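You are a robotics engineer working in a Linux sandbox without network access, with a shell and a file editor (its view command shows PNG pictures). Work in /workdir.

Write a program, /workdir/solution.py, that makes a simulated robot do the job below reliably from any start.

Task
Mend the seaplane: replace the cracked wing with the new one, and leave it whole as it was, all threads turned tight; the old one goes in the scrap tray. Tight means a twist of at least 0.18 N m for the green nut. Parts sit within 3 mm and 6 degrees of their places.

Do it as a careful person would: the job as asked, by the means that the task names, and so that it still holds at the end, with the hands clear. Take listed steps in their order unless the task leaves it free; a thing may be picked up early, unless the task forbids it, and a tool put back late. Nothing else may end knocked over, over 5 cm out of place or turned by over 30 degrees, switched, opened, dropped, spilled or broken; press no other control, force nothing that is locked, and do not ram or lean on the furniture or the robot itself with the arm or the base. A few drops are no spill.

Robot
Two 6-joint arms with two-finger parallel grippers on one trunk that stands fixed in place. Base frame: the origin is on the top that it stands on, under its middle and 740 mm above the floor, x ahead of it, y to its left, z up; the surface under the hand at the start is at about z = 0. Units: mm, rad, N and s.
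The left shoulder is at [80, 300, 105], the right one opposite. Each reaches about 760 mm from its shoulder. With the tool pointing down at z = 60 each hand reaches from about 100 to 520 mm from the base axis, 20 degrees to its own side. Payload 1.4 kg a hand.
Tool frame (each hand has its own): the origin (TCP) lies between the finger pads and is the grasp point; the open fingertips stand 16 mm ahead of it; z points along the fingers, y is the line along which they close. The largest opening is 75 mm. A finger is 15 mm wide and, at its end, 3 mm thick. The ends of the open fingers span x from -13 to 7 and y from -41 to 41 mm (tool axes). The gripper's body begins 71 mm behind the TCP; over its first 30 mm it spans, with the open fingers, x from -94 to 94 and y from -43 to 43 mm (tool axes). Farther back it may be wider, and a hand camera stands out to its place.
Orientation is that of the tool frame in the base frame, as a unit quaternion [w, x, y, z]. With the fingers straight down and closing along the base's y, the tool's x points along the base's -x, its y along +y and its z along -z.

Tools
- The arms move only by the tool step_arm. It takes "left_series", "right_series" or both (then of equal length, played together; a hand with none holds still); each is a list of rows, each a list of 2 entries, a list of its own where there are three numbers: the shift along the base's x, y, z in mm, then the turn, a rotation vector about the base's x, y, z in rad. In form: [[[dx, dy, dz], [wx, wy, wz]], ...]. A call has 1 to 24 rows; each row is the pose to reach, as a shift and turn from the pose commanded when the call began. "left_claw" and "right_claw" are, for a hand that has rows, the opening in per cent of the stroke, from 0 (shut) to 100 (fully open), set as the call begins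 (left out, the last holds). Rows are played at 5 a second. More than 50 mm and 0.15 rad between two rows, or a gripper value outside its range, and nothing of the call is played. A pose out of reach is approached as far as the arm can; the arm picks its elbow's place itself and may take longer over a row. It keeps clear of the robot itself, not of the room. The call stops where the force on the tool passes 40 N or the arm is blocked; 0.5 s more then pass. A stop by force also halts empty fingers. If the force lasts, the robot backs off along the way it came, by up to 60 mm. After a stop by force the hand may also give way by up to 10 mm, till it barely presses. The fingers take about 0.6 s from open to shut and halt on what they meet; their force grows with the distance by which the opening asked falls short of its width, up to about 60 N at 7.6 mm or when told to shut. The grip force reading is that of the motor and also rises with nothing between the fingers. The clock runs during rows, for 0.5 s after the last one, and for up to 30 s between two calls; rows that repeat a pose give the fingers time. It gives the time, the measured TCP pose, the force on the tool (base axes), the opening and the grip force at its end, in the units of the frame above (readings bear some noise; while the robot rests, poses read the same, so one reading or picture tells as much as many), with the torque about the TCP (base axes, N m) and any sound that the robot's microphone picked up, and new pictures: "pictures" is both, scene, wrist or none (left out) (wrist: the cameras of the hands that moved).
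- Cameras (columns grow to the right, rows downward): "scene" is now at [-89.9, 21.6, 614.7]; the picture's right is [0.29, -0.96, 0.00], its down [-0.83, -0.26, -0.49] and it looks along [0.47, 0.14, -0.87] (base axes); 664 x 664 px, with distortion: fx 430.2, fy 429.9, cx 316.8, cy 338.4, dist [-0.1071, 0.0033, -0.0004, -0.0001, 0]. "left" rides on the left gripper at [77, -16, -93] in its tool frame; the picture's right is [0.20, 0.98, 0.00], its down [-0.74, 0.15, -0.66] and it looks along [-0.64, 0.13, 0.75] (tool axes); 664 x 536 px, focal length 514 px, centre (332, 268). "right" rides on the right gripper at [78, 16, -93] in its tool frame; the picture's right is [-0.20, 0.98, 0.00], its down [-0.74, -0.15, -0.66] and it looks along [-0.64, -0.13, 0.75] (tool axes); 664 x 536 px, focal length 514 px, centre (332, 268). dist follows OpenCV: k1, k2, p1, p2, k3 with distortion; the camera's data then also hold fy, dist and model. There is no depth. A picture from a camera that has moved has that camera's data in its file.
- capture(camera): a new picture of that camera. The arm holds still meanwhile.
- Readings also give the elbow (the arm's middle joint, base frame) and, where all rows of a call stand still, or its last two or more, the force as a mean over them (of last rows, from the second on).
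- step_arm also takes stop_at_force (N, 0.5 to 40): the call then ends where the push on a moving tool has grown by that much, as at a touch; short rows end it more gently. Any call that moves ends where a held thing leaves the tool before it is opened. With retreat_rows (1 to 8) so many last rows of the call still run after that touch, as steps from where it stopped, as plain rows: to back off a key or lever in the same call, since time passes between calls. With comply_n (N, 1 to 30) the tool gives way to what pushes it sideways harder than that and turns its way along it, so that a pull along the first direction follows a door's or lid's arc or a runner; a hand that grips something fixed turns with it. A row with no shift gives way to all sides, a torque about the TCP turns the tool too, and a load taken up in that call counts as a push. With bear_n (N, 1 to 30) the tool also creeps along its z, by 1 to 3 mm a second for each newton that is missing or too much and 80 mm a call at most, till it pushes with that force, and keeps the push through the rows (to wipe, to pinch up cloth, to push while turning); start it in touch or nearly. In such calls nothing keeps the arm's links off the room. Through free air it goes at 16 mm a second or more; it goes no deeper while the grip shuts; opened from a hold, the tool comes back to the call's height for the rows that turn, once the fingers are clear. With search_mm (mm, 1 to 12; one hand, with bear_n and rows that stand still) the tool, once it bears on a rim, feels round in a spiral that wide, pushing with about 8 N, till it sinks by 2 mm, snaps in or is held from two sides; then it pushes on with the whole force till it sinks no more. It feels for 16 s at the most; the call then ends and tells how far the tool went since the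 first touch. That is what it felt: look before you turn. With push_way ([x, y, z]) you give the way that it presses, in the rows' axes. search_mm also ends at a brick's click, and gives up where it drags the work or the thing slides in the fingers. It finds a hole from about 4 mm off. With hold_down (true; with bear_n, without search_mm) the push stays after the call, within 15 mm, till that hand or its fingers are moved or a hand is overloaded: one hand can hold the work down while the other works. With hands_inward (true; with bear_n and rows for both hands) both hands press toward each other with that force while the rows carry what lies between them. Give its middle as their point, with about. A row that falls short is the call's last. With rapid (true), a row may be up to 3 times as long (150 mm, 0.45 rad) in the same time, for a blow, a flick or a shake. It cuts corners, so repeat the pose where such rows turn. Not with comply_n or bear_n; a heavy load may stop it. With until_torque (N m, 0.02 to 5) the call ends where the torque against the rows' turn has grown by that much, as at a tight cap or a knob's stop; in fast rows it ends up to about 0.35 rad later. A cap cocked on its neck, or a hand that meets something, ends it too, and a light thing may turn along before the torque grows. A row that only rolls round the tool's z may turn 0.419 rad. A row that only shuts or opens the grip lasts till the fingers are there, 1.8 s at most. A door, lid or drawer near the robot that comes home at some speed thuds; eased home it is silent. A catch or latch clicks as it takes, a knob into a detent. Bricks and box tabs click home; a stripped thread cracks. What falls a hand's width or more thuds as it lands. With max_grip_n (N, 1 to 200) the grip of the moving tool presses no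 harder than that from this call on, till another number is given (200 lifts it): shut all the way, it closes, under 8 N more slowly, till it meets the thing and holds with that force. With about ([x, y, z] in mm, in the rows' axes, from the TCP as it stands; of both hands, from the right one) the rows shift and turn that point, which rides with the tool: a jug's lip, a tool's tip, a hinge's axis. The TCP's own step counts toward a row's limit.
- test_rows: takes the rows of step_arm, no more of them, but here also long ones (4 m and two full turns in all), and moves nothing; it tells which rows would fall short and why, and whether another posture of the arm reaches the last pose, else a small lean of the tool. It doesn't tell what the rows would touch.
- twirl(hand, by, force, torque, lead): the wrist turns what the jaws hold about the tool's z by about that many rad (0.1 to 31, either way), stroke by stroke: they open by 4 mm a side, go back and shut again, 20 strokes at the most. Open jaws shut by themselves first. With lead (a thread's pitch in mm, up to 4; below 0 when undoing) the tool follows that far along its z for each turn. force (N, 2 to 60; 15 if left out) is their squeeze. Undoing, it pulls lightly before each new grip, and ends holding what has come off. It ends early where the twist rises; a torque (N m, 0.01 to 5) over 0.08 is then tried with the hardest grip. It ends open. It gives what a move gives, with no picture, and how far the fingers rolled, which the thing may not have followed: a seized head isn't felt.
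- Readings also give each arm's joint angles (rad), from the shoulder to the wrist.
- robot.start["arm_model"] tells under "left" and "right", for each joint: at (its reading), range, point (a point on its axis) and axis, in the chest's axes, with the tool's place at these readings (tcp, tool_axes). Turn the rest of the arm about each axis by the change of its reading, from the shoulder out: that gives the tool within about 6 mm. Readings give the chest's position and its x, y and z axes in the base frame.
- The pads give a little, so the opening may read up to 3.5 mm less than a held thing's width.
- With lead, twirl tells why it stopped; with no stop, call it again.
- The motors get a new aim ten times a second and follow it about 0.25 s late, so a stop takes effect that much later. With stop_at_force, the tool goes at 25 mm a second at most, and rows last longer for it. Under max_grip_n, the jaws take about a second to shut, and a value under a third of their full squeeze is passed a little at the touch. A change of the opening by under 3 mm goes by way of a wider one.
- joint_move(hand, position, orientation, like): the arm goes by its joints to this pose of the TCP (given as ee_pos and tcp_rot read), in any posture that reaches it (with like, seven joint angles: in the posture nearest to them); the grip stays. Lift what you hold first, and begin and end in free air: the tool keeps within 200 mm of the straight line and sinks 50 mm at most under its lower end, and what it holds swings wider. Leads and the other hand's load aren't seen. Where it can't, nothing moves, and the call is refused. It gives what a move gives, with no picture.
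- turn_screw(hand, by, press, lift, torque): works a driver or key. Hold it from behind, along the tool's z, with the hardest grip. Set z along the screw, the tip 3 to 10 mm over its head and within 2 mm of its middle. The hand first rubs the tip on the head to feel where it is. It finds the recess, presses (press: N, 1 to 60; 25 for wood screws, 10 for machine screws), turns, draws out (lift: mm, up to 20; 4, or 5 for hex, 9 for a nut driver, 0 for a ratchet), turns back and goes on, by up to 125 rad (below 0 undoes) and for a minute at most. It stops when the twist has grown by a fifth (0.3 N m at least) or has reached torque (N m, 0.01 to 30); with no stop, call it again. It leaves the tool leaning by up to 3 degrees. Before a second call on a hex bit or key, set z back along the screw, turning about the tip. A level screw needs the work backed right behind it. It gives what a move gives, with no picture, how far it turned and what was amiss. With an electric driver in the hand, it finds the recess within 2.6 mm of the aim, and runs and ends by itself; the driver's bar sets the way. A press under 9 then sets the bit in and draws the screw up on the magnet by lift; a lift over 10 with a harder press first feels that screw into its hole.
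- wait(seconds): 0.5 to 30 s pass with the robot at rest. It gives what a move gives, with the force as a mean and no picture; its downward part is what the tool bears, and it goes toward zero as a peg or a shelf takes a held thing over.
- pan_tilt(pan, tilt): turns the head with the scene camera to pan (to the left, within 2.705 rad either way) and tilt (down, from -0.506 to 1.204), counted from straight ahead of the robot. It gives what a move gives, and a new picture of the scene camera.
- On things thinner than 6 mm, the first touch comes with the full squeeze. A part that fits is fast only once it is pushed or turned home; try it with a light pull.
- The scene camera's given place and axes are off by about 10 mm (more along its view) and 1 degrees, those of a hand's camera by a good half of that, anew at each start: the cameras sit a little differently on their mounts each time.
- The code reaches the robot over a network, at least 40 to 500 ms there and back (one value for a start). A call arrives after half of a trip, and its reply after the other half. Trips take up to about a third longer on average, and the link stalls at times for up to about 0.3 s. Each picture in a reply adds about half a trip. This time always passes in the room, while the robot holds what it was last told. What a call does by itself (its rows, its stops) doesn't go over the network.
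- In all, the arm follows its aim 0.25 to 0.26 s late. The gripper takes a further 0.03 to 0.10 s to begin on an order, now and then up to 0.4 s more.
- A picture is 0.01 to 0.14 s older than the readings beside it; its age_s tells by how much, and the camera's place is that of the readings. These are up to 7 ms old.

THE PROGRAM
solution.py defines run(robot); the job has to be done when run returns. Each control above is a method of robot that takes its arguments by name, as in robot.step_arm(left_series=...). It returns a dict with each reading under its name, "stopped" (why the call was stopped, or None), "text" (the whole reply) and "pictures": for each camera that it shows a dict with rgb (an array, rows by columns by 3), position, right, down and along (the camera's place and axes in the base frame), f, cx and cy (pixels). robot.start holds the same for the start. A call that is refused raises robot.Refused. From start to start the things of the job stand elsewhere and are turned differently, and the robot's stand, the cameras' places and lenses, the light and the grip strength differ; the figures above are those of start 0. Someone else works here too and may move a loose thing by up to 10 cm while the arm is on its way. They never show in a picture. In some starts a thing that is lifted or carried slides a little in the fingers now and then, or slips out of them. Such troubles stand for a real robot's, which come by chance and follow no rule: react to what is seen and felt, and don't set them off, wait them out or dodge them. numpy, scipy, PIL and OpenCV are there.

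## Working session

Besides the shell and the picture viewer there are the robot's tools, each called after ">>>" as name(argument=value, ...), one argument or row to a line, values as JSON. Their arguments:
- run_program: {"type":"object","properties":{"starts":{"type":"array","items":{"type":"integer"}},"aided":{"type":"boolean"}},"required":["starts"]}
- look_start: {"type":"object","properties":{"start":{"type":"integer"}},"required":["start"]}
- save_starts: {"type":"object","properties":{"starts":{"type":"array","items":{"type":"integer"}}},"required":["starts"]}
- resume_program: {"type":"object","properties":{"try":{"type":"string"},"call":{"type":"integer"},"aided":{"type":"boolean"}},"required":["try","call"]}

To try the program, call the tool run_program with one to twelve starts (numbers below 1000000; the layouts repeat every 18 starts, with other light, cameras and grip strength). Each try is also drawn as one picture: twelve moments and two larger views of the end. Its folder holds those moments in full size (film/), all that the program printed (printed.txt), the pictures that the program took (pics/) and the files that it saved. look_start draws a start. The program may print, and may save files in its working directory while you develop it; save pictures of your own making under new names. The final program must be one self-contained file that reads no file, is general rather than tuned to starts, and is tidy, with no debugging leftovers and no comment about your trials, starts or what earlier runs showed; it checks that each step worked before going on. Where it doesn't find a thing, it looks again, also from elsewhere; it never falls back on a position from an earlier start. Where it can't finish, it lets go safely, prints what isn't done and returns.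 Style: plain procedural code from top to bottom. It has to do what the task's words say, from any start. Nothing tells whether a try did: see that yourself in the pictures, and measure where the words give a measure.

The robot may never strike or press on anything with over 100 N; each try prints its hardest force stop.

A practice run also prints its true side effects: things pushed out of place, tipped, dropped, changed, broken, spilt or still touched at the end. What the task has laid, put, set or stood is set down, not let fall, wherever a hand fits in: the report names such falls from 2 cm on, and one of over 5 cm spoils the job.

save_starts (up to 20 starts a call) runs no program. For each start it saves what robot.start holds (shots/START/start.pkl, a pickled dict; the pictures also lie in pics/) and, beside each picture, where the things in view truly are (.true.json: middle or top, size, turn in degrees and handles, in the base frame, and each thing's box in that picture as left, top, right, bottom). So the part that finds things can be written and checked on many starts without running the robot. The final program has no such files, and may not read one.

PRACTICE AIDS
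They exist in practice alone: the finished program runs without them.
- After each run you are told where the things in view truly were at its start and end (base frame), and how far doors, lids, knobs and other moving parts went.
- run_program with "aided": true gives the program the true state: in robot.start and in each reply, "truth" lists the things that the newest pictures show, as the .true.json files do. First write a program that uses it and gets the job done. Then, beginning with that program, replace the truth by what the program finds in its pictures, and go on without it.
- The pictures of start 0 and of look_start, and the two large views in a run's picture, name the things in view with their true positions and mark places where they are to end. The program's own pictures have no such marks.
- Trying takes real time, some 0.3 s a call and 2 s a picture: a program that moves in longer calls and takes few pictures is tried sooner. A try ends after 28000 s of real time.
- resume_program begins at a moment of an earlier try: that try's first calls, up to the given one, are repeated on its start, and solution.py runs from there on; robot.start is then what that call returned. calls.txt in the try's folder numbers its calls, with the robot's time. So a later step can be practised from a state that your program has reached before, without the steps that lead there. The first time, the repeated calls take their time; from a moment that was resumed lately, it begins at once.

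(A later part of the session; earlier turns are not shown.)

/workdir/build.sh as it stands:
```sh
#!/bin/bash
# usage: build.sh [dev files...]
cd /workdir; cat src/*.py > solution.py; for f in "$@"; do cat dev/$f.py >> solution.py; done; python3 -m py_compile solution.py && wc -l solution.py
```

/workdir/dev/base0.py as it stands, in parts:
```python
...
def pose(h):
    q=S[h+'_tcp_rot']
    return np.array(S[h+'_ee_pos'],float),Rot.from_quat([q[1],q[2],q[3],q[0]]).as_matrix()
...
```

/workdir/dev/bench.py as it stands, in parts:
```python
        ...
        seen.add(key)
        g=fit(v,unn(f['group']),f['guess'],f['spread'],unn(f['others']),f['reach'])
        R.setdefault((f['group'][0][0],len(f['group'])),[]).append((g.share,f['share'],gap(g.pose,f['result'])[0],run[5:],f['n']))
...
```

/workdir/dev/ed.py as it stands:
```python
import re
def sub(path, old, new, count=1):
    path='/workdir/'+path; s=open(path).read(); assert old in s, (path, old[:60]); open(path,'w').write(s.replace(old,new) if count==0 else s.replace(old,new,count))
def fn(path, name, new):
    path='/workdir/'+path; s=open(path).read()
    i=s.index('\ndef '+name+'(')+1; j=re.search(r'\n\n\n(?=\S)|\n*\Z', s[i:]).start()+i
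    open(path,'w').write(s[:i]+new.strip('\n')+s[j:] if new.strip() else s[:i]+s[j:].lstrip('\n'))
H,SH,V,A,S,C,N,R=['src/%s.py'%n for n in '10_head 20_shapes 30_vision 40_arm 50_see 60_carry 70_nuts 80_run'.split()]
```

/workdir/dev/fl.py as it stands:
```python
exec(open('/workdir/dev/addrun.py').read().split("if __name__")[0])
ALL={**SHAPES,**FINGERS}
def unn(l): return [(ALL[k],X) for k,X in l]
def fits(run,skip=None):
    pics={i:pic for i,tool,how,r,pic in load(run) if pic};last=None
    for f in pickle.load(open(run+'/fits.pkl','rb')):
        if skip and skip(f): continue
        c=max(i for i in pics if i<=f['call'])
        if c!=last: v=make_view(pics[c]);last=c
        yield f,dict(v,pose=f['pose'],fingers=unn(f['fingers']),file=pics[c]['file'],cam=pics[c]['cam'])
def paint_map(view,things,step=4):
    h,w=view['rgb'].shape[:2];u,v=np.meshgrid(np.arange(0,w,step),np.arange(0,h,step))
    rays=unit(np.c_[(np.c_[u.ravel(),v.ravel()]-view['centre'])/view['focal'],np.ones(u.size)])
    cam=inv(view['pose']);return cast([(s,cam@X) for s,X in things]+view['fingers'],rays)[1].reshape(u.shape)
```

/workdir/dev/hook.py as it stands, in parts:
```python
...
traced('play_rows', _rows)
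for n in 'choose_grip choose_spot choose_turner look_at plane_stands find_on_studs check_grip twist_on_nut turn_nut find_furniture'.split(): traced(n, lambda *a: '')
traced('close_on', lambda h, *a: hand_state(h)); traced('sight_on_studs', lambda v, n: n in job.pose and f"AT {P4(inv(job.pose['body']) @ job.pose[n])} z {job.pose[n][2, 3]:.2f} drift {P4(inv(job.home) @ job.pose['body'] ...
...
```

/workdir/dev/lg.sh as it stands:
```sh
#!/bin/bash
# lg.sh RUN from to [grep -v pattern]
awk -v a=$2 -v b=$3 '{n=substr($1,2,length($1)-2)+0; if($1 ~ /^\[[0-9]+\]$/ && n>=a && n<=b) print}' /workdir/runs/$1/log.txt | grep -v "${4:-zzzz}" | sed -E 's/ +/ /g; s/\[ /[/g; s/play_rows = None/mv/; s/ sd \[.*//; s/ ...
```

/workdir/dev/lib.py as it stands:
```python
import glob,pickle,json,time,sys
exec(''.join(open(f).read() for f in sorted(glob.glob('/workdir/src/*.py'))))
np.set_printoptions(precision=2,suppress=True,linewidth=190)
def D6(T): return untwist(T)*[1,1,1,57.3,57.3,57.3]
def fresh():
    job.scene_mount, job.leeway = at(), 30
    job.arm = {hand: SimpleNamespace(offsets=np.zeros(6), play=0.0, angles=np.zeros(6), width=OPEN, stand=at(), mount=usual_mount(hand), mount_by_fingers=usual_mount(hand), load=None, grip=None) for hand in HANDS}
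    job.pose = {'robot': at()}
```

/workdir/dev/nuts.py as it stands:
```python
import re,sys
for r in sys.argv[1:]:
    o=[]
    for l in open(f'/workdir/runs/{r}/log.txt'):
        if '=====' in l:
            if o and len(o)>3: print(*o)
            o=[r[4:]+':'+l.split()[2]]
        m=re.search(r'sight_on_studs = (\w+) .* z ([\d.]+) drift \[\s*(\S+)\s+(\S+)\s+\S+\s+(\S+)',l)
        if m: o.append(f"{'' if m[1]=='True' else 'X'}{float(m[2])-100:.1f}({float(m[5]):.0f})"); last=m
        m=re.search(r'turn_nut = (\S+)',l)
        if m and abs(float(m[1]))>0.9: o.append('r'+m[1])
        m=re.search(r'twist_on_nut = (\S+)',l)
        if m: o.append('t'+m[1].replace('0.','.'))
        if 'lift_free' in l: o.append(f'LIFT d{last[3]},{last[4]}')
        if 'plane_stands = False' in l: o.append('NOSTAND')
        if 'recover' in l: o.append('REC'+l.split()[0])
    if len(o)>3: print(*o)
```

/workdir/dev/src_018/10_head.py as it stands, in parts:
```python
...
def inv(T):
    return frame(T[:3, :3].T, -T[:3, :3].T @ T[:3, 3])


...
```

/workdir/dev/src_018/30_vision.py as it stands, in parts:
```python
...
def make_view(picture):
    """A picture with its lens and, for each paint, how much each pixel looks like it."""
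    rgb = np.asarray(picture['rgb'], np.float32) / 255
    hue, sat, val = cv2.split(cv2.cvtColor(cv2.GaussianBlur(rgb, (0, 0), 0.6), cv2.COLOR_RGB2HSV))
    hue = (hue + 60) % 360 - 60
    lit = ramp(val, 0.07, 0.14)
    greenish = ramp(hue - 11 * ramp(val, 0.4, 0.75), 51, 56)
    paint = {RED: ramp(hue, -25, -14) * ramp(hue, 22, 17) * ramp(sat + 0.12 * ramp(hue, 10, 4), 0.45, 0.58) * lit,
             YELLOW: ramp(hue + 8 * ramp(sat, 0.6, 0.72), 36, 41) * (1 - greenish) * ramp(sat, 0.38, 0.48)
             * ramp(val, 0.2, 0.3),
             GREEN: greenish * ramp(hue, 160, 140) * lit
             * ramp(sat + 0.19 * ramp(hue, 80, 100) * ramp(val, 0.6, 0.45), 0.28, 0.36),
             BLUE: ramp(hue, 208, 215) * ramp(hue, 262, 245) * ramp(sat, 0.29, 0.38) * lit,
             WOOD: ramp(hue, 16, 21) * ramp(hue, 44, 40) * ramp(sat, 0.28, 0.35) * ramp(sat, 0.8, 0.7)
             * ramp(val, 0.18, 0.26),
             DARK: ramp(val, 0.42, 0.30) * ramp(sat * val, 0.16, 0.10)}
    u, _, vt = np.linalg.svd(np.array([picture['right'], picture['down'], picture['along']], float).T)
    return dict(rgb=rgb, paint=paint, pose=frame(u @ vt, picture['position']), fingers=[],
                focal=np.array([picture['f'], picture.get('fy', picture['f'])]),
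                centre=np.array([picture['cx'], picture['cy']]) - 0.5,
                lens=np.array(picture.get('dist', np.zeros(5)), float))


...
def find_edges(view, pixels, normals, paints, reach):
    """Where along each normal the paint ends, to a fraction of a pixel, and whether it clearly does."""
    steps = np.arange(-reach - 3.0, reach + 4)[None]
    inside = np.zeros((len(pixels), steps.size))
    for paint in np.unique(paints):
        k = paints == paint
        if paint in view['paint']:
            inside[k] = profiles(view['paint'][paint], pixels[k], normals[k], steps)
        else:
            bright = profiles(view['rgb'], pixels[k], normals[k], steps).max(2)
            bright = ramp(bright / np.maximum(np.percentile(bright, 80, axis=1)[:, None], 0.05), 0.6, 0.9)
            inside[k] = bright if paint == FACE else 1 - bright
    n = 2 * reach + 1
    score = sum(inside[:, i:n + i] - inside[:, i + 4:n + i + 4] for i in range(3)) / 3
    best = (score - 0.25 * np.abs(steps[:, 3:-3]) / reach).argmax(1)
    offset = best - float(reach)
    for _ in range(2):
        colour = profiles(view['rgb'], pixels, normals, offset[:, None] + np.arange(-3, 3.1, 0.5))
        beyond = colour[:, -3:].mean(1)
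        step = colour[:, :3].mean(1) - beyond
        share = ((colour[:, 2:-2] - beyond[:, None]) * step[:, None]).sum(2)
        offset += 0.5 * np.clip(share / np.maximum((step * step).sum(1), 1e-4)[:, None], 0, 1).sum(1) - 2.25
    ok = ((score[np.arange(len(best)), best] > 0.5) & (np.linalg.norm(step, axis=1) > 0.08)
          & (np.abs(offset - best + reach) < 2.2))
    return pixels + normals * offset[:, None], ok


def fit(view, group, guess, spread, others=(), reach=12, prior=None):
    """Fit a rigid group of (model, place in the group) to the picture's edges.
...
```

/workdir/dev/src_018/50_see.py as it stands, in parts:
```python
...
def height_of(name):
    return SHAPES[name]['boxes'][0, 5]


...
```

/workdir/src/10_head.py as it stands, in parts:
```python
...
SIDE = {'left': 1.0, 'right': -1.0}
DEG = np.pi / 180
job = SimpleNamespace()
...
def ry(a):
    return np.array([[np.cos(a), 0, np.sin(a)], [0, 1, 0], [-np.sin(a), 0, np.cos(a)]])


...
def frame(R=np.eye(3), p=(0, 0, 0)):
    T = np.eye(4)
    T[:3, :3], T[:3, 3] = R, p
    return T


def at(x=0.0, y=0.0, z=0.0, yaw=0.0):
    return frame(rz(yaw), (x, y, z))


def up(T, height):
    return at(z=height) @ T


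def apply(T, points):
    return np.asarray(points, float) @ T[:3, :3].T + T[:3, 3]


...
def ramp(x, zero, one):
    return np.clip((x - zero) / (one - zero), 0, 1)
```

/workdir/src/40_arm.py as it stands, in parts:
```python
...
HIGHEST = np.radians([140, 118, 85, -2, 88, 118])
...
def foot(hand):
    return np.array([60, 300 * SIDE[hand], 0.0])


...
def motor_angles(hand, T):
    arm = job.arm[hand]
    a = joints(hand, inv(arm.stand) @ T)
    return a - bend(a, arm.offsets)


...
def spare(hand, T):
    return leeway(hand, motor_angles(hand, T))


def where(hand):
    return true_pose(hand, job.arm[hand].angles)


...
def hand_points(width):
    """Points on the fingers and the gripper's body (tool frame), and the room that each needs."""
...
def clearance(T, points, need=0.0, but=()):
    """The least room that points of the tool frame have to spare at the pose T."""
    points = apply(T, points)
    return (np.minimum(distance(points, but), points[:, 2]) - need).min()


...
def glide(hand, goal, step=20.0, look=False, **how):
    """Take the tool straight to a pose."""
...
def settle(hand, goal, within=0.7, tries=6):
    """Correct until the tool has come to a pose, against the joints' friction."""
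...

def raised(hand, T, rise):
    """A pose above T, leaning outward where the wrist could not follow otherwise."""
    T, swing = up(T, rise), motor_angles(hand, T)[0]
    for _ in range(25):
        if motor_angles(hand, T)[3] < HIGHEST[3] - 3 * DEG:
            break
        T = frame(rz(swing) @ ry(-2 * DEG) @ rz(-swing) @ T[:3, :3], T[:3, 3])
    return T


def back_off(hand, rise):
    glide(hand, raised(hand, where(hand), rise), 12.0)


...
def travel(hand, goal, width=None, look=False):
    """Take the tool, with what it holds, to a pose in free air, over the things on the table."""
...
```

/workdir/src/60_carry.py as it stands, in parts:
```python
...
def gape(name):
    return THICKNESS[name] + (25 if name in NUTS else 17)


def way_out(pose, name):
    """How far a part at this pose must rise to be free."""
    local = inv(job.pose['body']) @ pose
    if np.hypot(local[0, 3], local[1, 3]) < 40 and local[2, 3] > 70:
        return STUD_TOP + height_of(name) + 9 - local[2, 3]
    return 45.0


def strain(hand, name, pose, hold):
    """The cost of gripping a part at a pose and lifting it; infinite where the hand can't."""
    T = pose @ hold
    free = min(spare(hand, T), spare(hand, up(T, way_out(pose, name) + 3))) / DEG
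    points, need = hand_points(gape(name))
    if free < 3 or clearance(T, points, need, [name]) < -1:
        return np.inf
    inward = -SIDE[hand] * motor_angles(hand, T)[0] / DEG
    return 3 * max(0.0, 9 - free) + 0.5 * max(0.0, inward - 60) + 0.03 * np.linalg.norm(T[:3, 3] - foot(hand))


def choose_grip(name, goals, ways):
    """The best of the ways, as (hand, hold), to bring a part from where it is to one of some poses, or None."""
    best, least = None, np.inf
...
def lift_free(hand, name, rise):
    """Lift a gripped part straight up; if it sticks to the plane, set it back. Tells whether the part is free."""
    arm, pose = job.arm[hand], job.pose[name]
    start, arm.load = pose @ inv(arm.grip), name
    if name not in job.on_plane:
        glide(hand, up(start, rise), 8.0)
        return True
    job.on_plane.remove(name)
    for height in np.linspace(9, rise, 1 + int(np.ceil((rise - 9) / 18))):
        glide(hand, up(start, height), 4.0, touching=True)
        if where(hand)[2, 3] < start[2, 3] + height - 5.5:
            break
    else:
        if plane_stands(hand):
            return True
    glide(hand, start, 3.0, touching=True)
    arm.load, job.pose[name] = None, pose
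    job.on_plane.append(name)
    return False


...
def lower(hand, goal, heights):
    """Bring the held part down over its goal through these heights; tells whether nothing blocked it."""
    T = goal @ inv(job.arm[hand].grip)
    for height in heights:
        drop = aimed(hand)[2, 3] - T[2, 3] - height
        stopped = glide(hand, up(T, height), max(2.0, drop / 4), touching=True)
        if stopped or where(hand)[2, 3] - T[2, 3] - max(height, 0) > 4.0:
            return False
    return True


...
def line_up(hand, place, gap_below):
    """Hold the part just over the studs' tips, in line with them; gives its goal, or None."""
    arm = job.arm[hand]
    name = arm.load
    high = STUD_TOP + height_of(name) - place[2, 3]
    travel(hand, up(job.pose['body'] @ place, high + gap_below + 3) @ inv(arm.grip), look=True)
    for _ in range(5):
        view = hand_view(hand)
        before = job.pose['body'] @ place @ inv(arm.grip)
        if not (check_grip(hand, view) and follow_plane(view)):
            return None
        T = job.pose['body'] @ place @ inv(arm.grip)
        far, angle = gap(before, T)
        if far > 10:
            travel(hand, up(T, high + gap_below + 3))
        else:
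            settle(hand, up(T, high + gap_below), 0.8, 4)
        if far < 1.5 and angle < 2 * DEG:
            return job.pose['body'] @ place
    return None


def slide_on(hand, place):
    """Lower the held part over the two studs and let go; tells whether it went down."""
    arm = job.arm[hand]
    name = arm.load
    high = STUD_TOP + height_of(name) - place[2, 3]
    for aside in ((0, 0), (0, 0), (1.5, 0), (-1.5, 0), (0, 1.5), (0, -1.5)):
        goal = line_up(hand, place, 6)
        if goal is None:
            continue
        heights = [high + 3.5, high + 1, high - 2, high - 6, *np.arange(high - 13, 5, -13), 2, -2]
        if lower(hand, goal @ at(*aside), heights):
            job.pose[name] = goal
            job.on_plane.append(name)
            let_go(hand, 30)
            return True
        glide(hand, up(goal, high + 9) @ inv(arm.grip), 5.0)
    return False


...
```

```bash
cd /workdir && cat > /tmp/e.py <<'E'
exec(open('/workdir/dev/ed.py').read())
sub(V,"GREEN: greenish * ramp(hue, 160, 140) * lit\n","GREEN: greenish * ramp(hue, 160, 140) * ramp(val + 0.09 * ramp(sat, 0.4, 0.55) * ramp(hue, 70, 85), 0.07, 0.14)\n")
sub(V,"""    ok = ((score[np.arange(len(best)), best] > 0.5) & (np.linalg.norm(step, axis=1) > 0.08)
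          & (np.abs(offset - best + reach) < 2.2))""","""    ok = ((score[np.arange(len(best)), best] > 0.5) & (np.abs(offset - best + reach) < 2.2)
          & (np.linalg.norm(step, axis=1) > np.clip(0.18 * np.linalg.norm(beyond, axis=1), 0.04, 0.08)))""")
fn(A,'raised','''
def raised(hand, T, rise):
    """A pose above T. Where the wrist could not follow otherwise, it leans outward about the held part's foot."""
    arm, T = job.arm[hand], up(T, rise)
    pivot = apply(T, apply(arm.grip, [0, 0, -height_of(arm.load)]) if arm.load else [0, 0, 16])
    axis = at(*pivot, motor_angles(hand, T)[0])
    for _ in range(30):
        over = motor_angles(hand, T)[3] - HIGHEST[3] + 3 * DEG
        if over < 0.3 * DEG:
            break
        T = axis @ frame(ry(-min(over, 2 * DEG))) @ inv(axis) @ T
    return T
''')
fn(C,'strain','''
def strain(hand, name, pose, hold):
    """The cost of gripping a part at a pose and lifting it; infinite where the hand can't."""
    T = pose @ hold
    top = up(T, way_out(pose, name) + 3)
    free = min(spare(hand, T), spare(hand, top)) / DEG
    if free < -1 or min(spare(hand, T), spare(hand, raised(hand, top, 0))) < 2.5 * DEG:
        return np.inf
    if clearance(T, *hand_points(gape(name)), [name]) < -1:
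        return np.inf
    inward = -SIDE[hand] * motor_angles(hand, T)[0] / DEG
    return 3 * max(0.0, 9 - free) + 0.5 * max(0.0, inward - 60) + 0.03 * np.linalg.norm(T[:3, 3] - foot(hand))
''')
sub(C,"glide(hand, up(start, height), 4.0, touching=True)","glide(hand, raised(hand, start, height), 4.0, touching=True)")
sub(C,"stopped = glide(hand, up(T, height), max(2.0, drop / 4), touching=True)\n        if stopped or where(hand)[2, 3] - T[2, 3] - max(height, 0) > 4.0:",
      "stopped = glide(hand, raised(hand, T, height), max(2.0, drop / 4), touching=True)\n        if stopped or (where(hand) @ grip)[2, 3] - goal[2, 3] - max(height, 0) > 4.0:")
sub(C,"    T = goal @ inv(job.arm[hand].grip)\n    for height in heights:","    grip = job.arm[hand].grip\n    T = goal @ inv(grip)\n    for height in heights:")
sub(C,"travel(hand, up(job.pose['body'] @ place, high + gap_below + 3) @ inv(arm.grip), look=True)","travel(hand, raised(hand, job.pose['body'] @ place @ inv(arm.grip), high + gap_below + 3), look=True)")
sub(C,"travel(hand, up(T, high + gap_below + 3))","travel(hand, raised(hand, T, high + gap_below + 3))")
sub(C,"settle(hand, up(T, high + gap_below), 0.8, 4)","settle(hand, raised(hand, T, high + gap_below), 0.8, 4)")
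sub(C,"glide(hand, up(goal, high + 9) @ inv(arm.grip), 5.0)","glide(hand, raised(hand, goal @ inv(arm.grip), high + 9), 5.0)")
sub('dev/bench.py',"        g=fit(v,","        if abs(np.linalg.det(f['guess'])-1)>1e-4: continue\n        g=fit(v,")
E
python3 /tmp/e.py && python3 dev/t18.py && python3 dev/bench.py runs/018_start0 runs/018_start1 runs/018_start7 runs/018_start12 runs/018_start15; ls /tmp/b
```

```text
0 ('l', 4, [240, 200, 160]) ('l', 4, [236, 184, 104]) ('l', 12, 0) ('l', 12, 0) ('r', 18, 0) ('l', 12, 0) 0.5
1 ('l', 4, [236, 200, 144]) ('r', 4, [236, 204, 152]) ('r', 12, 0) ('r', 12, 0) ('r', 12, 0) ('l', 12, 0) 0.5
2 ('l', 8, [180, 132, 96]) ('r', 4, [236, 192, 128]) ('r', 12, 0) ('r', 12, 0) ('r', 12, 0) ('l', 18, 0) 0.5
3 ('l', 8, [212, 168, 140]) ('r', 12, [156, 124, 108]) ('l', 12, 0) ('l', 18, 0) ('r', 18, 0) ('l', 12, 0) 0.4
4 ('r', 8, [212, 164, 140]) ('r', 4, [240, 204, 160]) ('r', 12, 0) ('r', 12, 0) ('r', 12, 0) ('l', 12, 0) 0.5
5 ('l', 12, [164, 136, 116]) ('r', 8, [188, 136, 104]) ('r', 12, 0) ('r', 18, 0) ('r', 12, 0) ('l', 18, 0) 0.5
6 ('l', 4, [236, 204, 152]) ('r', 8, [208, 164, 136]) ('l', 12, 0) ('l', 12, 0) ('r', 12, 0) ('l', 12, 0) 0.5
7 ('l', 8, [188, 140, 108]) ('r', 16, [148, 128, 116]) ('l', 12, 0) ('l', 18, 0) ('r', 12, 0) ('l', 12, 0) 0.5
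8 ('r', 8, [192, 144, 112]) ('r', 4, [236, 208, 156]) ('r', 12, 0) ('r', 12, 0) ('r', 12, 0) ('l', 24, 0) 0.6
9 ('l', 8, [208, 160, 132]) ('r', 8, [212, 164, 136]) ('l', 12, 0) ('l', 18, 0) ('r', 18, 0) ('l', 12, 0) 0.4
10 ('l', 4, [240, 204, 160]) ('r', 8, [216, 168, 144]) ('l', 12, 0) ('l', 12, 0) ('r', 12, 0) ('l', 12, 0) 0.5
11 ('l', 4, [240, 184, 144]) ('l', 4, [236, 204, 152]) ('l', 12, 0) ('l', 12, 0) ('r', 12, 0) ('l', 12, 0) 0.5
12 ('l', 4, [240, 204, 160]) ('r', 4, [236, 184, 112]) ('l', 12, 0) ('l', 12, 0) ('r', 12, 0) ('l', 12, 0) 0.6
13 ('l', 4, [236, 196, 136]) ('l', 8, [196, 148, 116]) ('l', 12, 0) ('l', 18, 0) ('r', 24, 0) ('l', 12, 0) 0.5
14 ('l', 4, [236, 208, 160]) ('l', 8, [196, 152, 124]) ('l', 12, 0) ('l', 12, 0) ('r', 12, 0) ('l', 12, 0) 0.5
15 ('r', 12, [156, 132, 112]) ('r', 8, [212, 164, 136]) ('r', 12, 0) ('r', 18, 0) ('r', 12, 0) ('r', 24, 0) 0.5
16 ('l', 4, [236, 184, 108]) ('l', 4, [236, 188, 116]) ('l', 0, 0) ('r', 30, 0) ('r', 24, 0) ('l', 0, 0) 0.6
17 ('l', 4, [236, 204, 152]) ('l', 4, [236, 176, 88]) ('r', 12, 0) ('r', 18, 0) ('r', 12, 0) ('l', 12, 0) 0.6
('body', 6) 79 new [0.68 0.8  0.86] old [0.68 0.79 0.86] moved [0.   0.01 0.04]
(-1, 2) 68 new [0.31 0.67 0.9 ] old [0.31 0.67 0.9 ] moved [0.   0.   0.01]
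('body', 5) 85 new [0.61 0.71 0.8 ] old [0.59 0.7  0.79] moved [0.   0.02 0.05]
('first nut', 1) 191 new [0.65 0.77 0.92] old [0.42 0.61 0.92] moved [0.   0.05 0.75]
('body', 4) 98 new [0.   0.63 0.76] old [0.3  0.63 0.76] moved [0.   0.02 9.94]
('body', 3) 14 new [0.66 0.7  0.75] old [0.64 0.69 0.75] moved [0.   0.01 0.02]
('yellow wing', 1) 12 new [0.6  0.65 0.83] old [0.6  0.65 0.83] moved [0.   0.   0.02]
('body', 2) 10 new [0.64 0.65 0.79] old [0.64 0.65 0.77] moved [0.   0.02 0.05]
('cabin', 1) 17 new [0.52 0.64 0.8 ] old [0.51 0.63 0.8 ] moved [0.   0.01 0.04]
('cracked wing', 1) 33 new [0.78 0.8  0.83] old [0.78 0.8  0.83] moved [0.   0.11 0.28]
('body', 1) 2 new [0.   0.09 0.45] old [0.64 0.66 0.77] moved [3.43 6.18 6.86]
0.00_018_start12_207.jpg
0.00_018_start12_210.jpg
0.00_018_start7_152.jpg
0.04_018_start12_229.jpg
0.06_018_start12_189.jpg
0.31_018_start12_20.jpg
0.38_018_start1_6.jpg
0.40_018_start1_20.jpg
0.42_018_start1_8.jpg
0.52_018_start15_108.jpg
0.55_018_start1_183.jpg
0.56_018_start12_68.jpg
0.56_018_start12_88.jpg
0.60_018_start0_20.jpg
0.60_018_start12_163.jpg
0.60_018_start12_70.jpg
0.61_018_start7_67.jpg
0.61_018_start7_80.jpg
0.62_018_start12_4.jpg
0.62_018_start7_84.jpg
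0.63_018_start15_107.jpg
0.63_018_start7_90.jpg
0.64_018_start0_339.jpg
0.64_018_start12_8.jpg
0.64_018_start1_199.jpg
0.64_018_start1_202.jpg
0.64_018_start7_65.jpg
0.64_018_start7_86.jpg
0.65_018_start12_137.jpg
0.65_018_start1_168.jpg
0.65_018_start1_194.jpg
0.65_018_start7_78.jpg
0.65_018_start7_82.jpg
0.65_018_start7_88.jpg
0.65_018_start7_92.jpg
0.65_018_start7_94.jpg
0.66_018_start7_76.jpg
```

```bash
cd /workdir && sed -i "s/choose_turner look_at plane_stands find_on_studs check_grip twist_on_nut turn_nut find_furniture/choose_turner look_at plane_stands find_on_studs check_grip twist_on_nut find_furniture/" dev/hook.py && ./build.sh hook
```

```text
1798 solution.py
```

>>> run_program(
  starts=[0,12,15,16],
  aided=true,
)

```text
start 0: the program ran to its end; ended at 943 s after 388 calls; force stops 0; side effects: none; picture: runs/019_start0/film.png
truly, at the start (base frame, mm): seaplane body middle [259.0, 82.0, 70.0], turned -70.0 degrees; new wing middle [385.0, 329.0, 19.0], turned 33.0 degrees; cabin block middle [228.0, 71.0, 100.0], turned -70.0 degrees; yellow wing middle [228.0, 71.0, 123.0], turned -70.0 degrees; green nut middle [217.0, 102.0, 136.0], turned -70.0 degrees; green nut middle [239.0, 40.0, 136.0], turned -70.0 degrees; cracked wing middle [228.0, 71.0, 77.0], turned -70.0 degrees; scrap top [355.0, -120.0, 4.0], turned -90.0 degrees; wing rest middle [385.0, 329.0, 7.0], turned -57.0 degrees; scrap tray middle [355.0, -120.0, 14.0], turned -90.0 degrees; seaplane leaflet middle [645.0, 175.0, 133.0], turned -87.0 degrees
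truly, at the end (base frame, mm): seaplane body middle [256.0, 78.0, 70.0], turned -60.0 degrees; new wing middle [385.0, 329.0, 19.0], turned 33.0 degrees; cabin block middle [459.0, 233.0, 18.0], turned -61.0 degrees; yellow wing middle [202.0, 474.0, 5.0], turned -1.0 degrees; green nut middle [261.0, 355.0, 8.0], turned -1.0 degrees; green nut middle [380.0, 233.0, 8.0], turned -151.0 degrees; cracked wing middle [226.0, 61.0, 77.0], turned -60.0 degrees; scrap top [355.0, -120.0, 4.0], turned -90.0 degrees; wing rest middle [385.0, 329.0, 7.0], turned -57.0 degrees; scrap tray middle [355.0, -120.0, 14.0], turned -90.0 degrees; seaplane leaflet middle [645.0, 175.0, 133.0], turned -87.0 degrees
EXC <run_path>.Stuck: the cracked wing could not be gripped

start 12: the program ran to its end; ended at 656 s after 292 calls; force stops 0; side effects: sp cabin is still touched; picture: runs/019_start12/film.png
truly, at the start (base frame, mm): seaplane body middle [197.0, 22.0, 70.0], turned -103.0 degrees; new wing middle [300.0, 247.0, 19.0], turned 9.0 degrees; cabin block middle [165.0, 29.0, 100.0], turned -103.0 degrees; yellow wing middle [165.0, 29.0, 123.0], turned -103.0 degrees; green nut middle [172.0, 62.0, 136.0], turned -103.0 degrees; green nut middle [157.0, -3.0, 136.0], turned -103.0 degrees; cracked wing middle [165.0, 29.0, 77.0], turned -103.0 degrees; scrap top [305.0, -220.0, 4.0], turned -90.0 degrees; wing rest middle [300.0, 247.0, 7.0], turned -81.0 degrees; scrap tray middle [305.0, -220.0, 14.0], turned -90.0 degrees; seaplane leaflet middle [564.0, 129.0, 133.0], turned -88.0 degrees
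truly, at the end (base frame, mm): seaplane body middle [188.0, 19.0, 70.0], turned -84.0 degrees; new wing middle [300.0, 247.0, 19.0], turned 9.0 degrees; cabin block middle [155.0, 18.0, 165.0], turned -85.0 degrees; yellow wing middle [316.0, 411.0, 5.0], turned -1.0 degrees; green nut middle [373.0, 171.0, 8.0], turned -61.0 degrees; green nut middle [256.0, 334.0, 8.0], turned -31.0 degrees; cracked wing middle [155.0, 16.0, 77.0], turned -84.0 degrees; scrap top [305.0, -220.0, 4.0], turned -90.0 degrees; scrap tray middle [305.0, -220.0, 14.0], turned -90.0 degrees; wing rest middle [300.0, 247.0, 7.0], turned -81.0 degrees; seaplane leaflet middle [564.0, 129.0, 133.0], turned -88.0 degrees
EXC <run_path>.Stuck: there is no free spot for the cabin

start 15: the program ran to its end; ended at 1105 s after 456 calls; force stops 0; side effects: none; picture: runs/019_start15/film.png
truly, at the start (base frame, mm): seaplane body middle [384.0, -106.0, 70.0], turned -101.0 degrees; new wing middle [221.0, 155.0, 19.0], turned 0.0 degrees; cabin block middle [352.0, -100.0, 100.0], turned -101.0 degrees; yellow wing middle [352.0, -100.0, 123.0], turned -101.0 degrees; green nut middle [358.0, -67.0, 136.0], turned -101.0 degrees; green nut middle [346.0, -132.0, 136.0], turned -101.0 degrees; cracked wing middle [352.0, -100.0, 77.0], turned -101.0 degrees; scrap top [355.0, -270.0, 4.0], turned -90.0 degrees; scrap tray middle [355.0, -270.0, 14.0], turned -90.0 degrees; wing rest middle [221.0, 155.0, 7.0], turned -90.0 degrees; seaplane leaflet middle [646.0, -41.0, 133.0], turned -94.0 degrees
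truly, at the end (base frame, mm): seaplane body middle [383.0, -109.0, 70.0], turned -99.0 degrees; new wing middle [350.0, -103.0, 77.0], turned 81.0 degrees; cabin block middle [495.0, -364.0, 21.0], turned -167.0 degrees; yellow wing middle [270.0, -469.0, 5.0], turned -177.0 degrees; green nut middle [307.0, -385.0, 8.0], turned -147.0 degrees; green nut middle [387.0, -381.0, 8.0], turned -147.0 degrees; cracked wing middle [363.0, -268.0, 9.0], turned 179.0 degrees; scrap top [355.0, -269.0, 4.0], turned -90.0 degrees; scrap tray middle [355.0, -269.0, 14.0], turned -90.0 degrees; wing rest middle [221.0, 155.0, 7.0], turned -90.0 degrees
EXC <run_path>.Stuck: the work on the cabin did not succeed

start 16: the program ran to its end; ended at 853 s after 416 calls; force stops 0; side effects: none; picture: runs/019_start16/film.png
truly, at the start (base frame, mm): seaplane body middle [339.0, 93.0, 70.0], turned -129.0 degrees; new wing middle [285.0, 331.0, 19.0], turned -20.0 degrees; cabin block middle [313.0, 114.0, 100.0], turned -129.0 degrees; yellow wing middle [313.0, 114.0, 123.0], turned -129.0 degrees; green nut middle [333.0, 140.0, 136.0], turned -129.0 degrees; green nut middle [292.0, 88.0, 136.0], turned -129.0 degrees; cracked wing middle [313.0, 114.0, 77.0], turned -129.0 degrees; scrap top [305.0, -120.0, 4.0], turned -90.0 degrees; wing rest middle [285.0, 331.0, 7.0], turned -110.0 degrees; scrap tray middle [305.0, -120.0, 14.0], turned -90.0 degrees; seaplane leaflet middle [602.0, 63.0, 133.0], turned -89.0 degrees
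truly, at the end (base frame, mm): seaplane body middle [334.0, 94.0, 70.0], turned -122.0 degrees; new wing middle [285.0, 331.0, 19.0], turned -20.0 degrees; cabin block middle [298.0, -236.0, 18.0], turned -180.0 degrees; yellow wing middle [473.0, 425.0, 5.0], turned -59.0 degrees; green nut middle [312.0, 405.0, 8.0], turned -119.0 degrees; green nut middle [393.0, 383.0, 8.0], turned -59.0 degrees; cracked wing middle [306.0, 112.0, 77.0], turned -122.0 degrees; scrap top [305.0, -120.0, 4.0], turned -90.0 degrees; wing rest middle [285.0, 331.0, 7.0], turned -110.0 degrees; scrap tray middle [305.0, -120.0, 14.0], turned -90.0 degrees; seaplane leaflet middle [602.0, 63.0, 133.0], turned -89.0 degrees
EXC <run_path>.Stuck: the cracked wing could not be gripped
```

```bash
cd /workdir; python3 dev/nuts.py 019_start0 019_start12 019_start15 019_start16; grep "=====" runs/019_start0/log.txt; n=$(grep "===== 5" runs/019_start0/log.txt | sed 's/\[\([0-9]*\)\].*/\1/'); W=200 dev/lg.sh 019_start0 $n $((n+22))
```

```text
start0:1 36.0(-0) 36.0(0) 37.0(0) 37.9(1) 38.9(2) 39.9(1) 40.9(2) 41.8(1) 42.8(2) 43.8(1) 44.8(1) 45.8(1) 46.8(1) LIFT d-1.9,0.
start0:2 36.0(2) 36.0(2) 37.0(4) 38.0(4) 38.9(5) 39.9(8) 40.9(8) 41.9(8) 42.9(8) 43.8(8) 44.8(10) 45.8(10) 46.8(10) LIFT d7.6,-3.2
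start0:5 LIFT d7.6,-3.2 NOSTAND LIFT d7.6,-3.2 NOSTAND LIFT d7.6,-3.2 NOSTAND LIFT d7.6,-3.2 NOSTAND LIFT d7.6,-3.2 NOSTAND LIFT d7.6,-3.2 NOSTAND
start12:1 36.1(0) 36.1(0) 37.1(1) 38.0(2) 39.0(4) 39.9(4) 40.9(4) 41.9(4) 42.9(3) 43.9(4) 44.8(4) 45.8(4) 46.8(4) LIFT d-1.1,0.9
start12:2 36.0(5) 36.1(5) 37.1(6) 38.1(7) 39.0(10) 40.0(13) 41.0(13) 42.0(15) 43.0(16) 44.0(17) 44.9(19) 45.8(19) 46.8(19) LIFT d14.9,-7.3
start15:1 36.0(-0) 36.0(-0) 36.7(3) 37.7(3) 38.6(4) 39.3(4) 39.9(4) 40.6(4) 41.2(4) 41.9(5) 42.6(5) 43.2(5) 43.9(5) 44.6(5) 45.2(5) 45.9(5) 46.5(5) LIFT d0.7,2.8 47.2(5) LIFT d0.1,3.
start15:2 36.0(5) 36.0(5) 37.0(4) 38.0(4) 39.0(3) 40.0(2) 41.0(2) 41.9(2) 42.9(3) 43.9(2) 45.0(1) 46.0(2) LIFT d4.7,-1.6 47.1(2) LIFT d4.9,-0.9
start15:7 LIFT d4.6,-1.3 REC[380] REC[391] REC[402] REC[413] REC[424] REC[435] REC[446]
start16:1 36.0(-0) 36.0(0) 36.9(1) 37.9(1) 38.8(2) 39.8(2) 40.8(2) 41.8(2) 42.8(2) 43.8(2) 44.8(2) 45.8(2) 46.8(3) LIFT d1.5,-1.4
start16:2 36.0(4) 36.0(4) 36.8(5) 37.8(5) 38.8(5) 39.8(5) 40.7(6) 41.7(6) 42.6(6) 43.5(6) 44.5(6) 45.6(6) 46.3(6) LIFT d4.8,-1.3 47.2(6) LIFT d3.6,-3.4
start16:5 LIFT d3.6,-3.4 NOSTAND LIFT d3.6,-3.4 NOSTAND LIFT d3.6,-3.4 NOSTAND LIFT d3.6,-3.4 NOSTAND LIFT d3.6,-3.4 NOSTAND LIFT d3.6,-3.4 NOSTAND
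[0] ===== 0 survey sim 0.0 real 0
[39] ===== 1 unscrew first nut sim 108.7 real 105
[140] ===== 2 unscrew second nut sim 358.6 real 351
[248] ===== 3 take_off yellow wing sim 618.9 real 600
[268] ===== 4 take_off cabin sim 661.2 real 629
[289] ===== 5 scrap cracked wing sim 707.1 real 664
[289] TRUTH {'cabin bloc': [(459, 233, 18, -61, 0)]}
[289] play_rows = False n1 l [446.2 242.3 67.6 120.2 12.3] F[-0.4 -0.2 -0.5] Mz 0.01 w58.6 err[0.1 -0. -0.1 0.1] spare 28
[289] fit#96 n1 r29 83/102=0.81 d [-0.9 -1. 1.7 -0. -0.2 0.1]
[289] look_at = 2.32 
[289] ===== 5 scrap cracked wing sim 707.1 real 664
[290] play_rows = False n17 l [274. 461.2 187.2 -149.9 22.5] F[2.2 1.3 2.6] Mz -0.06 w58.6 err[0.9 0.9 1.7 0.5] spare 23
[291] find_furniture = True 
[291] take_for cracked wing . 
[291] take cracked wing . 
[291] choose_grip = (right,[6.5 -0. 14.4 -0. 24. ]) 
[293] play_rows = False n31 r [221.9 61.3 169.3 -58.9 24.2] F[1. 0.7 0.6] Mz -0.01 w65.2 err[-0.2 1.5 0.5 0.3] spare 11
[293] fit#97 n2 r48 130/166=0.78 d [-0.7 0.2 0.4 0. 0.1 -0. ]
[293] look_at = 0.72 
[294] play_rows = False n8 r [220.9 60.2 102.4 -58.8 24.1] F[0.6 1.2 0.1] Mz 0.00 w65.2 err[-1. -0.3 -1.4 0.2] spare 27
[294] fit#98 n2 r28 117/200=0.58 d [0. 0.3 0.6 0.1 0.1 0.1]
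[294] look_at = 0.43 
[295] play_rows = False n3 r [222. 60.4 91.7 -58.9 23.9] F[-0.2 -0.7 0.5] Mz 0.01 w65.2 err[-0.3 -0.3 0.4 0.1] spare 27
[296] play_rows = False n3 r [221.9 60.6 90.7 -58.8 24. ] F[0.6 1. 2.4] Mz -0.01 w47.3 err[-0.1 0.2 -1. 0.1] spare 27
[296] close_on = True r [221.9 60.6 90.7 -58.8 24. ] F[0.6 1. 2.4] Mz -0.01 w47.3
[296] lift_free right cracked wing 77.00
[297] play_rows = False n3 r [222. 59.9 96.9 -58.9 23.8] F[-1.7 0.6 -0.4] Mz -0.04 w47.3 err[-0.2 -0.8 -2.8 0.2] spare 28
[298] play_rows = False n5 r [221.8 60.3 113.7 -58.9 23.7] F[-0.2 0.5 -2.1] Mz -0.04 w47.3 err[-0.4 -0.4 -3. 0.5] spare 24
[299] play_rows = False n5 r [221.4 60.1 130.8 -58.9 23.8] F[-0.1 -0.6 -1.9] Mz 0.01 w47.3 err[-0.8 -0.6 -2.9 0.3] spare 20
[300] play_rows = False n5 r [222.2 60.3 148.8 -58.9 23.9] F[-1.5 -2.4 -1.7] Mz -0.04 w47.3 err[-0. -0.4 -1.9 0.3] spare 16
[301] play_rows = False n5 r [222.1 59.2 166.7 -58.9 23.8] F[-1.4 -1.2 -1.8] Mz 0.03 w47.3 err[-0.1 -1.5 -1. 0.3] spare 11
[302] TRUTH {'cracked wi': [(228, 61, 153, -60, 0)]}
[302] play_rows = False n1 r [222.1 59.3 166.7 -58.9 23.8] F[-0.2 -0.5 -0.7] Mz -0.01 w47.3 err[-0.1 -1.4 -1. 0.3] spare 11
[302] fit#99 n1 r35 17/29=0.59 d [-0.1 0.8 -0.6 -0.2 0.2 0.2]
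[302] fit#100 n1 r24 0/50=0.00 d [0. 0. -0. -0. 0. 0.]
[302] fit#101 n1 r24 0/33=0.00 d [-0. 0. -0. 0. -0. -0.]
[303] fit#102 n1 r11 165/283=0.58 d [-0. -1.9 3.3 -1.2 -0.1 -0.4]
[303] fit#103 n1 r24 165/283=0.58 d [-0.5 -0.3 3.6 -1.3 -0.2 -0.5]
[303] fit#104 n1 r24 110/268=0.41 d [0.6 -0.8 5. 0. 0.4 -0.5]
[303] fit#105 n1 r24 50/258=0.19 d [0.3 0.5 2.9 0.2 -0.3 0.1]
[303] fit#106 n1 r24 33/340=0.10 d [-0.4 7. 1.2 -0.1 0.2 0.6]
[303] fit#107 n1 r24 65/268=0.24 d [-1. -1.1 3.5 0.6 -0.3 -0.2]
[303] fit#108 n1 r24 50/340=0.15 d [0.5 -0.7 2.4 -0.9 0.1 0.2]
[303] plane_stands = False 
[305] play_rows = False n26 r [221.1 60.6 90.5 -59. 24. ] F[1.2 1.2 4. ] Mz -0.03 w47.3 err[-1.1 -0.1 -0.2 0.2] spare 27
[306] play_rows = False n3 r [221.2 60.7 90.6 -59. 23.9] F[-0.5 -0.7 0. ] Mz 0.01 w65.2 err[-1. -0. -0.1 0.2] spare 27
[307] play_rows = False n7 r [221.7 59.8 168.8 -58.6 24.2] F[-2.2 -3.6 -2.3] Mz 0.00 w65.2 err[0.6 -0.9 0.7 0.7] spare 11
[307] choose_grip = (right,[6.5 -0. 14.4 -0. 24. ]) 
[308] TRUTH {'cracked wi': [(227, 62, 77, -60, 0)]}
[308] play_rows = False n2 r [223. 61.7 168.9 -58.8 23.8] F[-0.6 -1.4 -0.3] Mz 0.00 w65.2 err[0.8 1. 0. 0.3] spare 11
[308] fit#109 n2 r48 132/167=0.79 d [0.2 -1.3 0.4 0.1 0. -0. ]
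[308] look_at = 1.36 
[309] play_rows = False n8 r [220.1 60. 101.8 -59. 23.8] F[0.1 0.3 -0.2] Mz 0.03 w65.2 err[-1.1 0.2 -2. 0.3] spare 27
[309] fit#110 n2 r28 108/199=0.54 d [0.1 0.5 0.4 0.2 0.1 -0.1]
[309] look_at = 0.59 
[310] play_rows = False n3 r [221.8 60.1 92.6 -58.8 24. ] F[0.7 0.8 0.4] Mz -0.04 w65.2 err[0.1 0.1 1.3 0.1] spare 27
[311] play_rows = False n1 r [221.9 60.1 91.2 -58.9 24. ] F[-0.9 -0.7 0.2] Mz 0.03 w65.2 err[0.2 0.1 -0.1 0.1] spare 27
```

```bash
cd /workdir && cat dev/map.py; n=$(grep "===== 7" runs/019_start15/log.txt | sed 's/\[\([0-9]*\)\].*/\1/'); W=200 dev/lg.sh 019_start15 $n $((n+26)) | sed 's/play_rows = False/mv/'; grep -h '!!' runs/019*/log.txt | cut -c1-200
```

```text
exec(open('/workdir/dev/lib.py').read())
def load_job(path):
    d,_=pickle.load(open('/workdir/runs/'+path,'rb')); vars(job).update(d)
def draw_map(extra=()):
    im=cv2.cvtColor(np.clip(job.room*4+60*(job.room>0),0,200).astype(np.uint8),cv2.COLOR_GRAY2BGR)
    def box(shape,T,col):
        for x0,x1,y0,y1,_,_ in shape['boxes']:
            p=apply(T,[[x0,y0,0],[x1,y0,0],[x1,y1,0],[x0,y1,0]])[:,:2]
            cv2.polylines(im,[((p-[AREA[0],AREA[2]])/CELL).astype(np.int32)],True,col,1)
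    for n,T in job.pose.items(): box(SHAPES[n],T,(0,255,0) if n in NUTS else (0,255,255) if n=='yellow wing' else (255,128,0) if n=='cabin' else (0,0,255))
    for n,T in extra: box(SHAPES[n],T,(255,0,255))
    return np.ascontiguousarray(im.transpose(1,0,2)[::-1,::-1])
[372] TRUTH {'new wing': [(350, -103, 77, 81, 0)]}
[372] mv n1 r [348.2 -124.7 123.1 -101.3 19. ] F[0.8 -0.6 -0.8] Mz -0.01 w65.0 err[0.1 -0. 0.1 0.1] spare 27
[372] fit#155 n1 r40 55/67=0.82 d [1.1 -0. 0.3 0. 0. -0.1]
[372] fit#156 n1 r10 102/145=0.70 d [0.8 -0.1 0.4 0. 0.3 0.2]
[372] sight_on_studs = True AT [0.8 -0.1 77. 0.2 0. ] z 77.00 drift [4.6 -1.3 0. 1.6 0. ]
[372] ===== 7 put_on cabin sim 848.4 real 799
[372] take_for cabin . 
[372] take cabin . 
[372] choose_grip = (right,[4.9 -0. 14.4 -0. 18. ]) 
[373] mv n22 r [465.8 -420.5 86.6 -179.8 18.4] F[0.2 -0.1 0.3] Mz 0.03 w59.1 err[-0.4 0.2 2.2 0.5] spare 34
[373] fit#157 n1 r46 81/96=0.84 d [-0.2 0.5 -0.6 -0. -0.2 -0.2]
[373] look_at = 0.94 
[374] mv n4 r [466. -421.1 58.7 179.7 18. ] F[0. 0.2 0.6] Mz -0.01 w59.1 err[-0.4 0. -0.6 0.2] spare 39
[374] fit#158 n1 r24 97/112=0.87 d [0.8 -0.4 0.1 0. 0.1 0.1]
[374] look_at = 1.01 
[375] mv n7 r [466.2 -421.6 35.1 179.9 18.2] F[-0.8 0.2 1.3] Mz 0.01 w59.1 err[0.7 -0.8 1.2 0.3] spare 45
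[376] mv n1 r [466.1 -420.6 34.8 -179.8 18.1] F[-0.3 -0.1 0. ] Mz -0.01 w59.1 err[0.6 0.2 1. 0.3] spare 45
[377] mv n1 r [465.3 -420. 34.1 -180. 18. ] F[0.6 0.9 -0.5] Mz 0.00 w59.1 err[-0.3 0.8 0.3 0.2] spare 45
[378] mv n3 r [465. -420.1 33.4 179.7 17.9] F[-0.7 0.7 -0.2] Mz -0.02 w41.6 err[-0.3 -0.1 -0.8 0.4] spare 45
[378] close_on = True r [465. -420.1 33.4 179.7 17.9] F[-0.7 0.7 -0.2] Mz -0.02 w41.6
[378] lift_free right cabin 45.00
[379] mv n6 r [463.6 -420.2 73.7 179.2 17.1] F[-1.9 0.7 -1.1] Mz 0.02 w41.6 err[-1.2 0.6 -4.7 1. ] spare 35
[379] slide_on right [0. 0. 100. 0. 0.]
[379] line_up right [0. 0. 100. 0. 0.] 6
[380] !! step_arm stopped in row 8 (right hand): the held thing left the tool; the commanded pose is now the measured one | stopped in row 8 (right hand): the held thing left the tool; the commanded p
[380] TRUTH {'cabin bloc': [(495, -364, 21, -167, 90)], 'scrap tray': [(355, -269, 14, -90, 0)]}
[380] play_rows RAISED Lost('cabin')
[380] line_up RAISED Lost('cabin')
[380] slide_on RAISED Lost('cabin')
[380] recover cabin
[381] mv n3 r [455.3 -287.4 133.7 -149.9 17.4] F[1.1 0.2 0.7] Mz 0.01 w59.5 err[-0.3 0.4 -0.6 0.1] spare 23
[382] mv n4 r [454.8 -287.3 174.6 -149.9 17.6] F[-3. -0.5 -2.1] Mz -0.01 w59.5 err[-0.4 0.1 0.9 0.3] spare 13
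[382] refind_plane
[383] mv n13 r [271. -468. 182.7 140.5 22.1] F[0.4 0.8 -0.5] Mz 0.03 w59.5 err[1.3 -0.2 -1.1 0.3] spare 23
[384] fit#159 n2 r15 350/460=0.76 d [-0.6 0.5 0.1 0.1 -0.1 -0.2]
[385] mv n17 r [319.8 -135.9 180.8 -148.1 12.1] F[-2.2 -1.8 -0.4] Mz 0.03 w74.8 err[-1.2 0.7 0.8 0.2] spare 13
[385] fit#160 n2 r29 217/291=0.75 d [0.5 -0.4 0.6 -0. 0. 0.3]
[385] fit#161 n1 r10 1/168=0.01 d [0.1 0.1 0. -0. 0.1 -0.1]
[385] sight_on_studs = False False
[386] mv n14 r [338.3 -143.9 170.7 -77.9 11.8] F[0.4 -0.8 -0.3] Mz -0.02 w74.8 err[-0.2 -1.7 -1.6 0.4] spare 16
[386] fit#162 n2 r30 226/272=0.83 d [0.4 0.7 0.3 0. 0.1 -0.1]
[386] fit#163 n1 r10 0/128=0.00 d [-0. -0. 0. 0. -0. -0.]
[386] sight_on_studs = False False
[388] mv n28 r [323.2 -118. 177.4 141.8 11.7] F[1.6 1.5 0.4] Mz 0.03 w74.8 err[0.6 0.9 0.2 0.3] spare 15
[388] fit#164 n2 r29 222/314=0.71 d [-0.7 -0.2 0.1 0.1 0.1 0. ]
[388] fit#165 n1 r10 0/162=0.00 d [-0. -0. -0. -0. 0. -0.]
[388] sight_on_studs = False False
[388] find_on_studs = False 
[388] locate cabin
[389] mv n16 r [268.1 -468.5 184.5 140.5 22.1] F[1.3 0.3 0.7] Mz -0.03 w74.8 err[-1.6 -0.6 0.6 0.1] spare 23
[390] take_for cabin . 
[390] take cabin . 
[390] choose_grip = (right,[4.9 -0. 14.4 -0. 18. ]) 
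[391] mv n12 r [459.2 -376.1 83.5 -167.9 18.4] F[-1.3 0.3 -0.6] Mz 0.02 w58.9 err[1.7 -0. 1.1 0.5] spare 36
[391] fit#166 n1 r46 2/94=0.02 d [-1.8 -5.9 -0.9 -0. -0.2 -0.1]
[391] fit#167 n1 r18 28/73=0.38 d [4.4 -1.9 -0.8 0. 0. -1.9]
[391] fit#168 n1 r18 43/97=0.44 d [7.5 -1.5 -1.8 0.1 -0.1 -1.9]
[391] fit#169 n1 r18 18/53=0.34 d [5.6 -2.2 -1.7 -0. -0. -2. ]
[391] look_at RAISED Lost('cabin')
[391] take RAISED Lost('cabin')
[391] take_for RAISED Lost('cabin')
[391] recover cabin
[392] mv n3 r [459.4 -375.8 83.5 -167.9 18.5] F[-0.5 0.2 -0.1] Mz 0.01 w58.9 err[0.1 0.3 -0. 0.1] spare 36
[393] mv n4 r [459.3 -375.8 120.5 -167.8 18.4] F[-3.6 0.3 -3.7] Mz 0.00 w58.9 err[0.1 -0. -3. 0.1] spare 27
[393] refind_plane
[394] mv n11 r [269.5 -467. 185.3 140.5 21.9] F[1.9 -1.9 2.2] Mz 0.07 w58.9 err[-0.2 0.8 1.4 0.4] spare 23
[395] fit#170 n2 r15 351/460=0.76 d [-0.2 -0.1 0.1 0.1 -0.1 -0.2]
[396] mv n17 r [321.9 -136.9 181.3 -148.1 12.1] F[-1.1 -1.1 0.2] Mz 0.00 w74.9 err[0.8 -0.4 1.3 0.3] spare 13
[396] fit#171 n2 r29 205/291=0.70 d [0.4 -0.5 0.5 -0.1 0.1 0.3]
[396] fit#172 n1 r10 0/168=0.00 d [0. -0. 0. 0. 0. -0.]
[396] sight_on_studs = False False
[397] mv n14 r [338.2 -142.9 171.1 -77.6 11.8] F[0. -1.1 -2. ] Mz 0.01 w74.9 err[-0.3 -0.6 -1.2 0.3] spare 16
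[397] fit#173 n2 r30 224/269=0.83 d [0.6 0.7 0.4 0. 0.1 -0.1]
[397] fit#174 n1 r10 0/128=0.00 d [0. -0. -0. 0. -0. 0.]
[397] sight_on_studs = False False
[380]    !! step_arm stopped in row 8 (right hand): the held thing left the tool; the commanded pose is now the measured one | stopped in row 8 (right hand): the held thing left the tool; the commande
```

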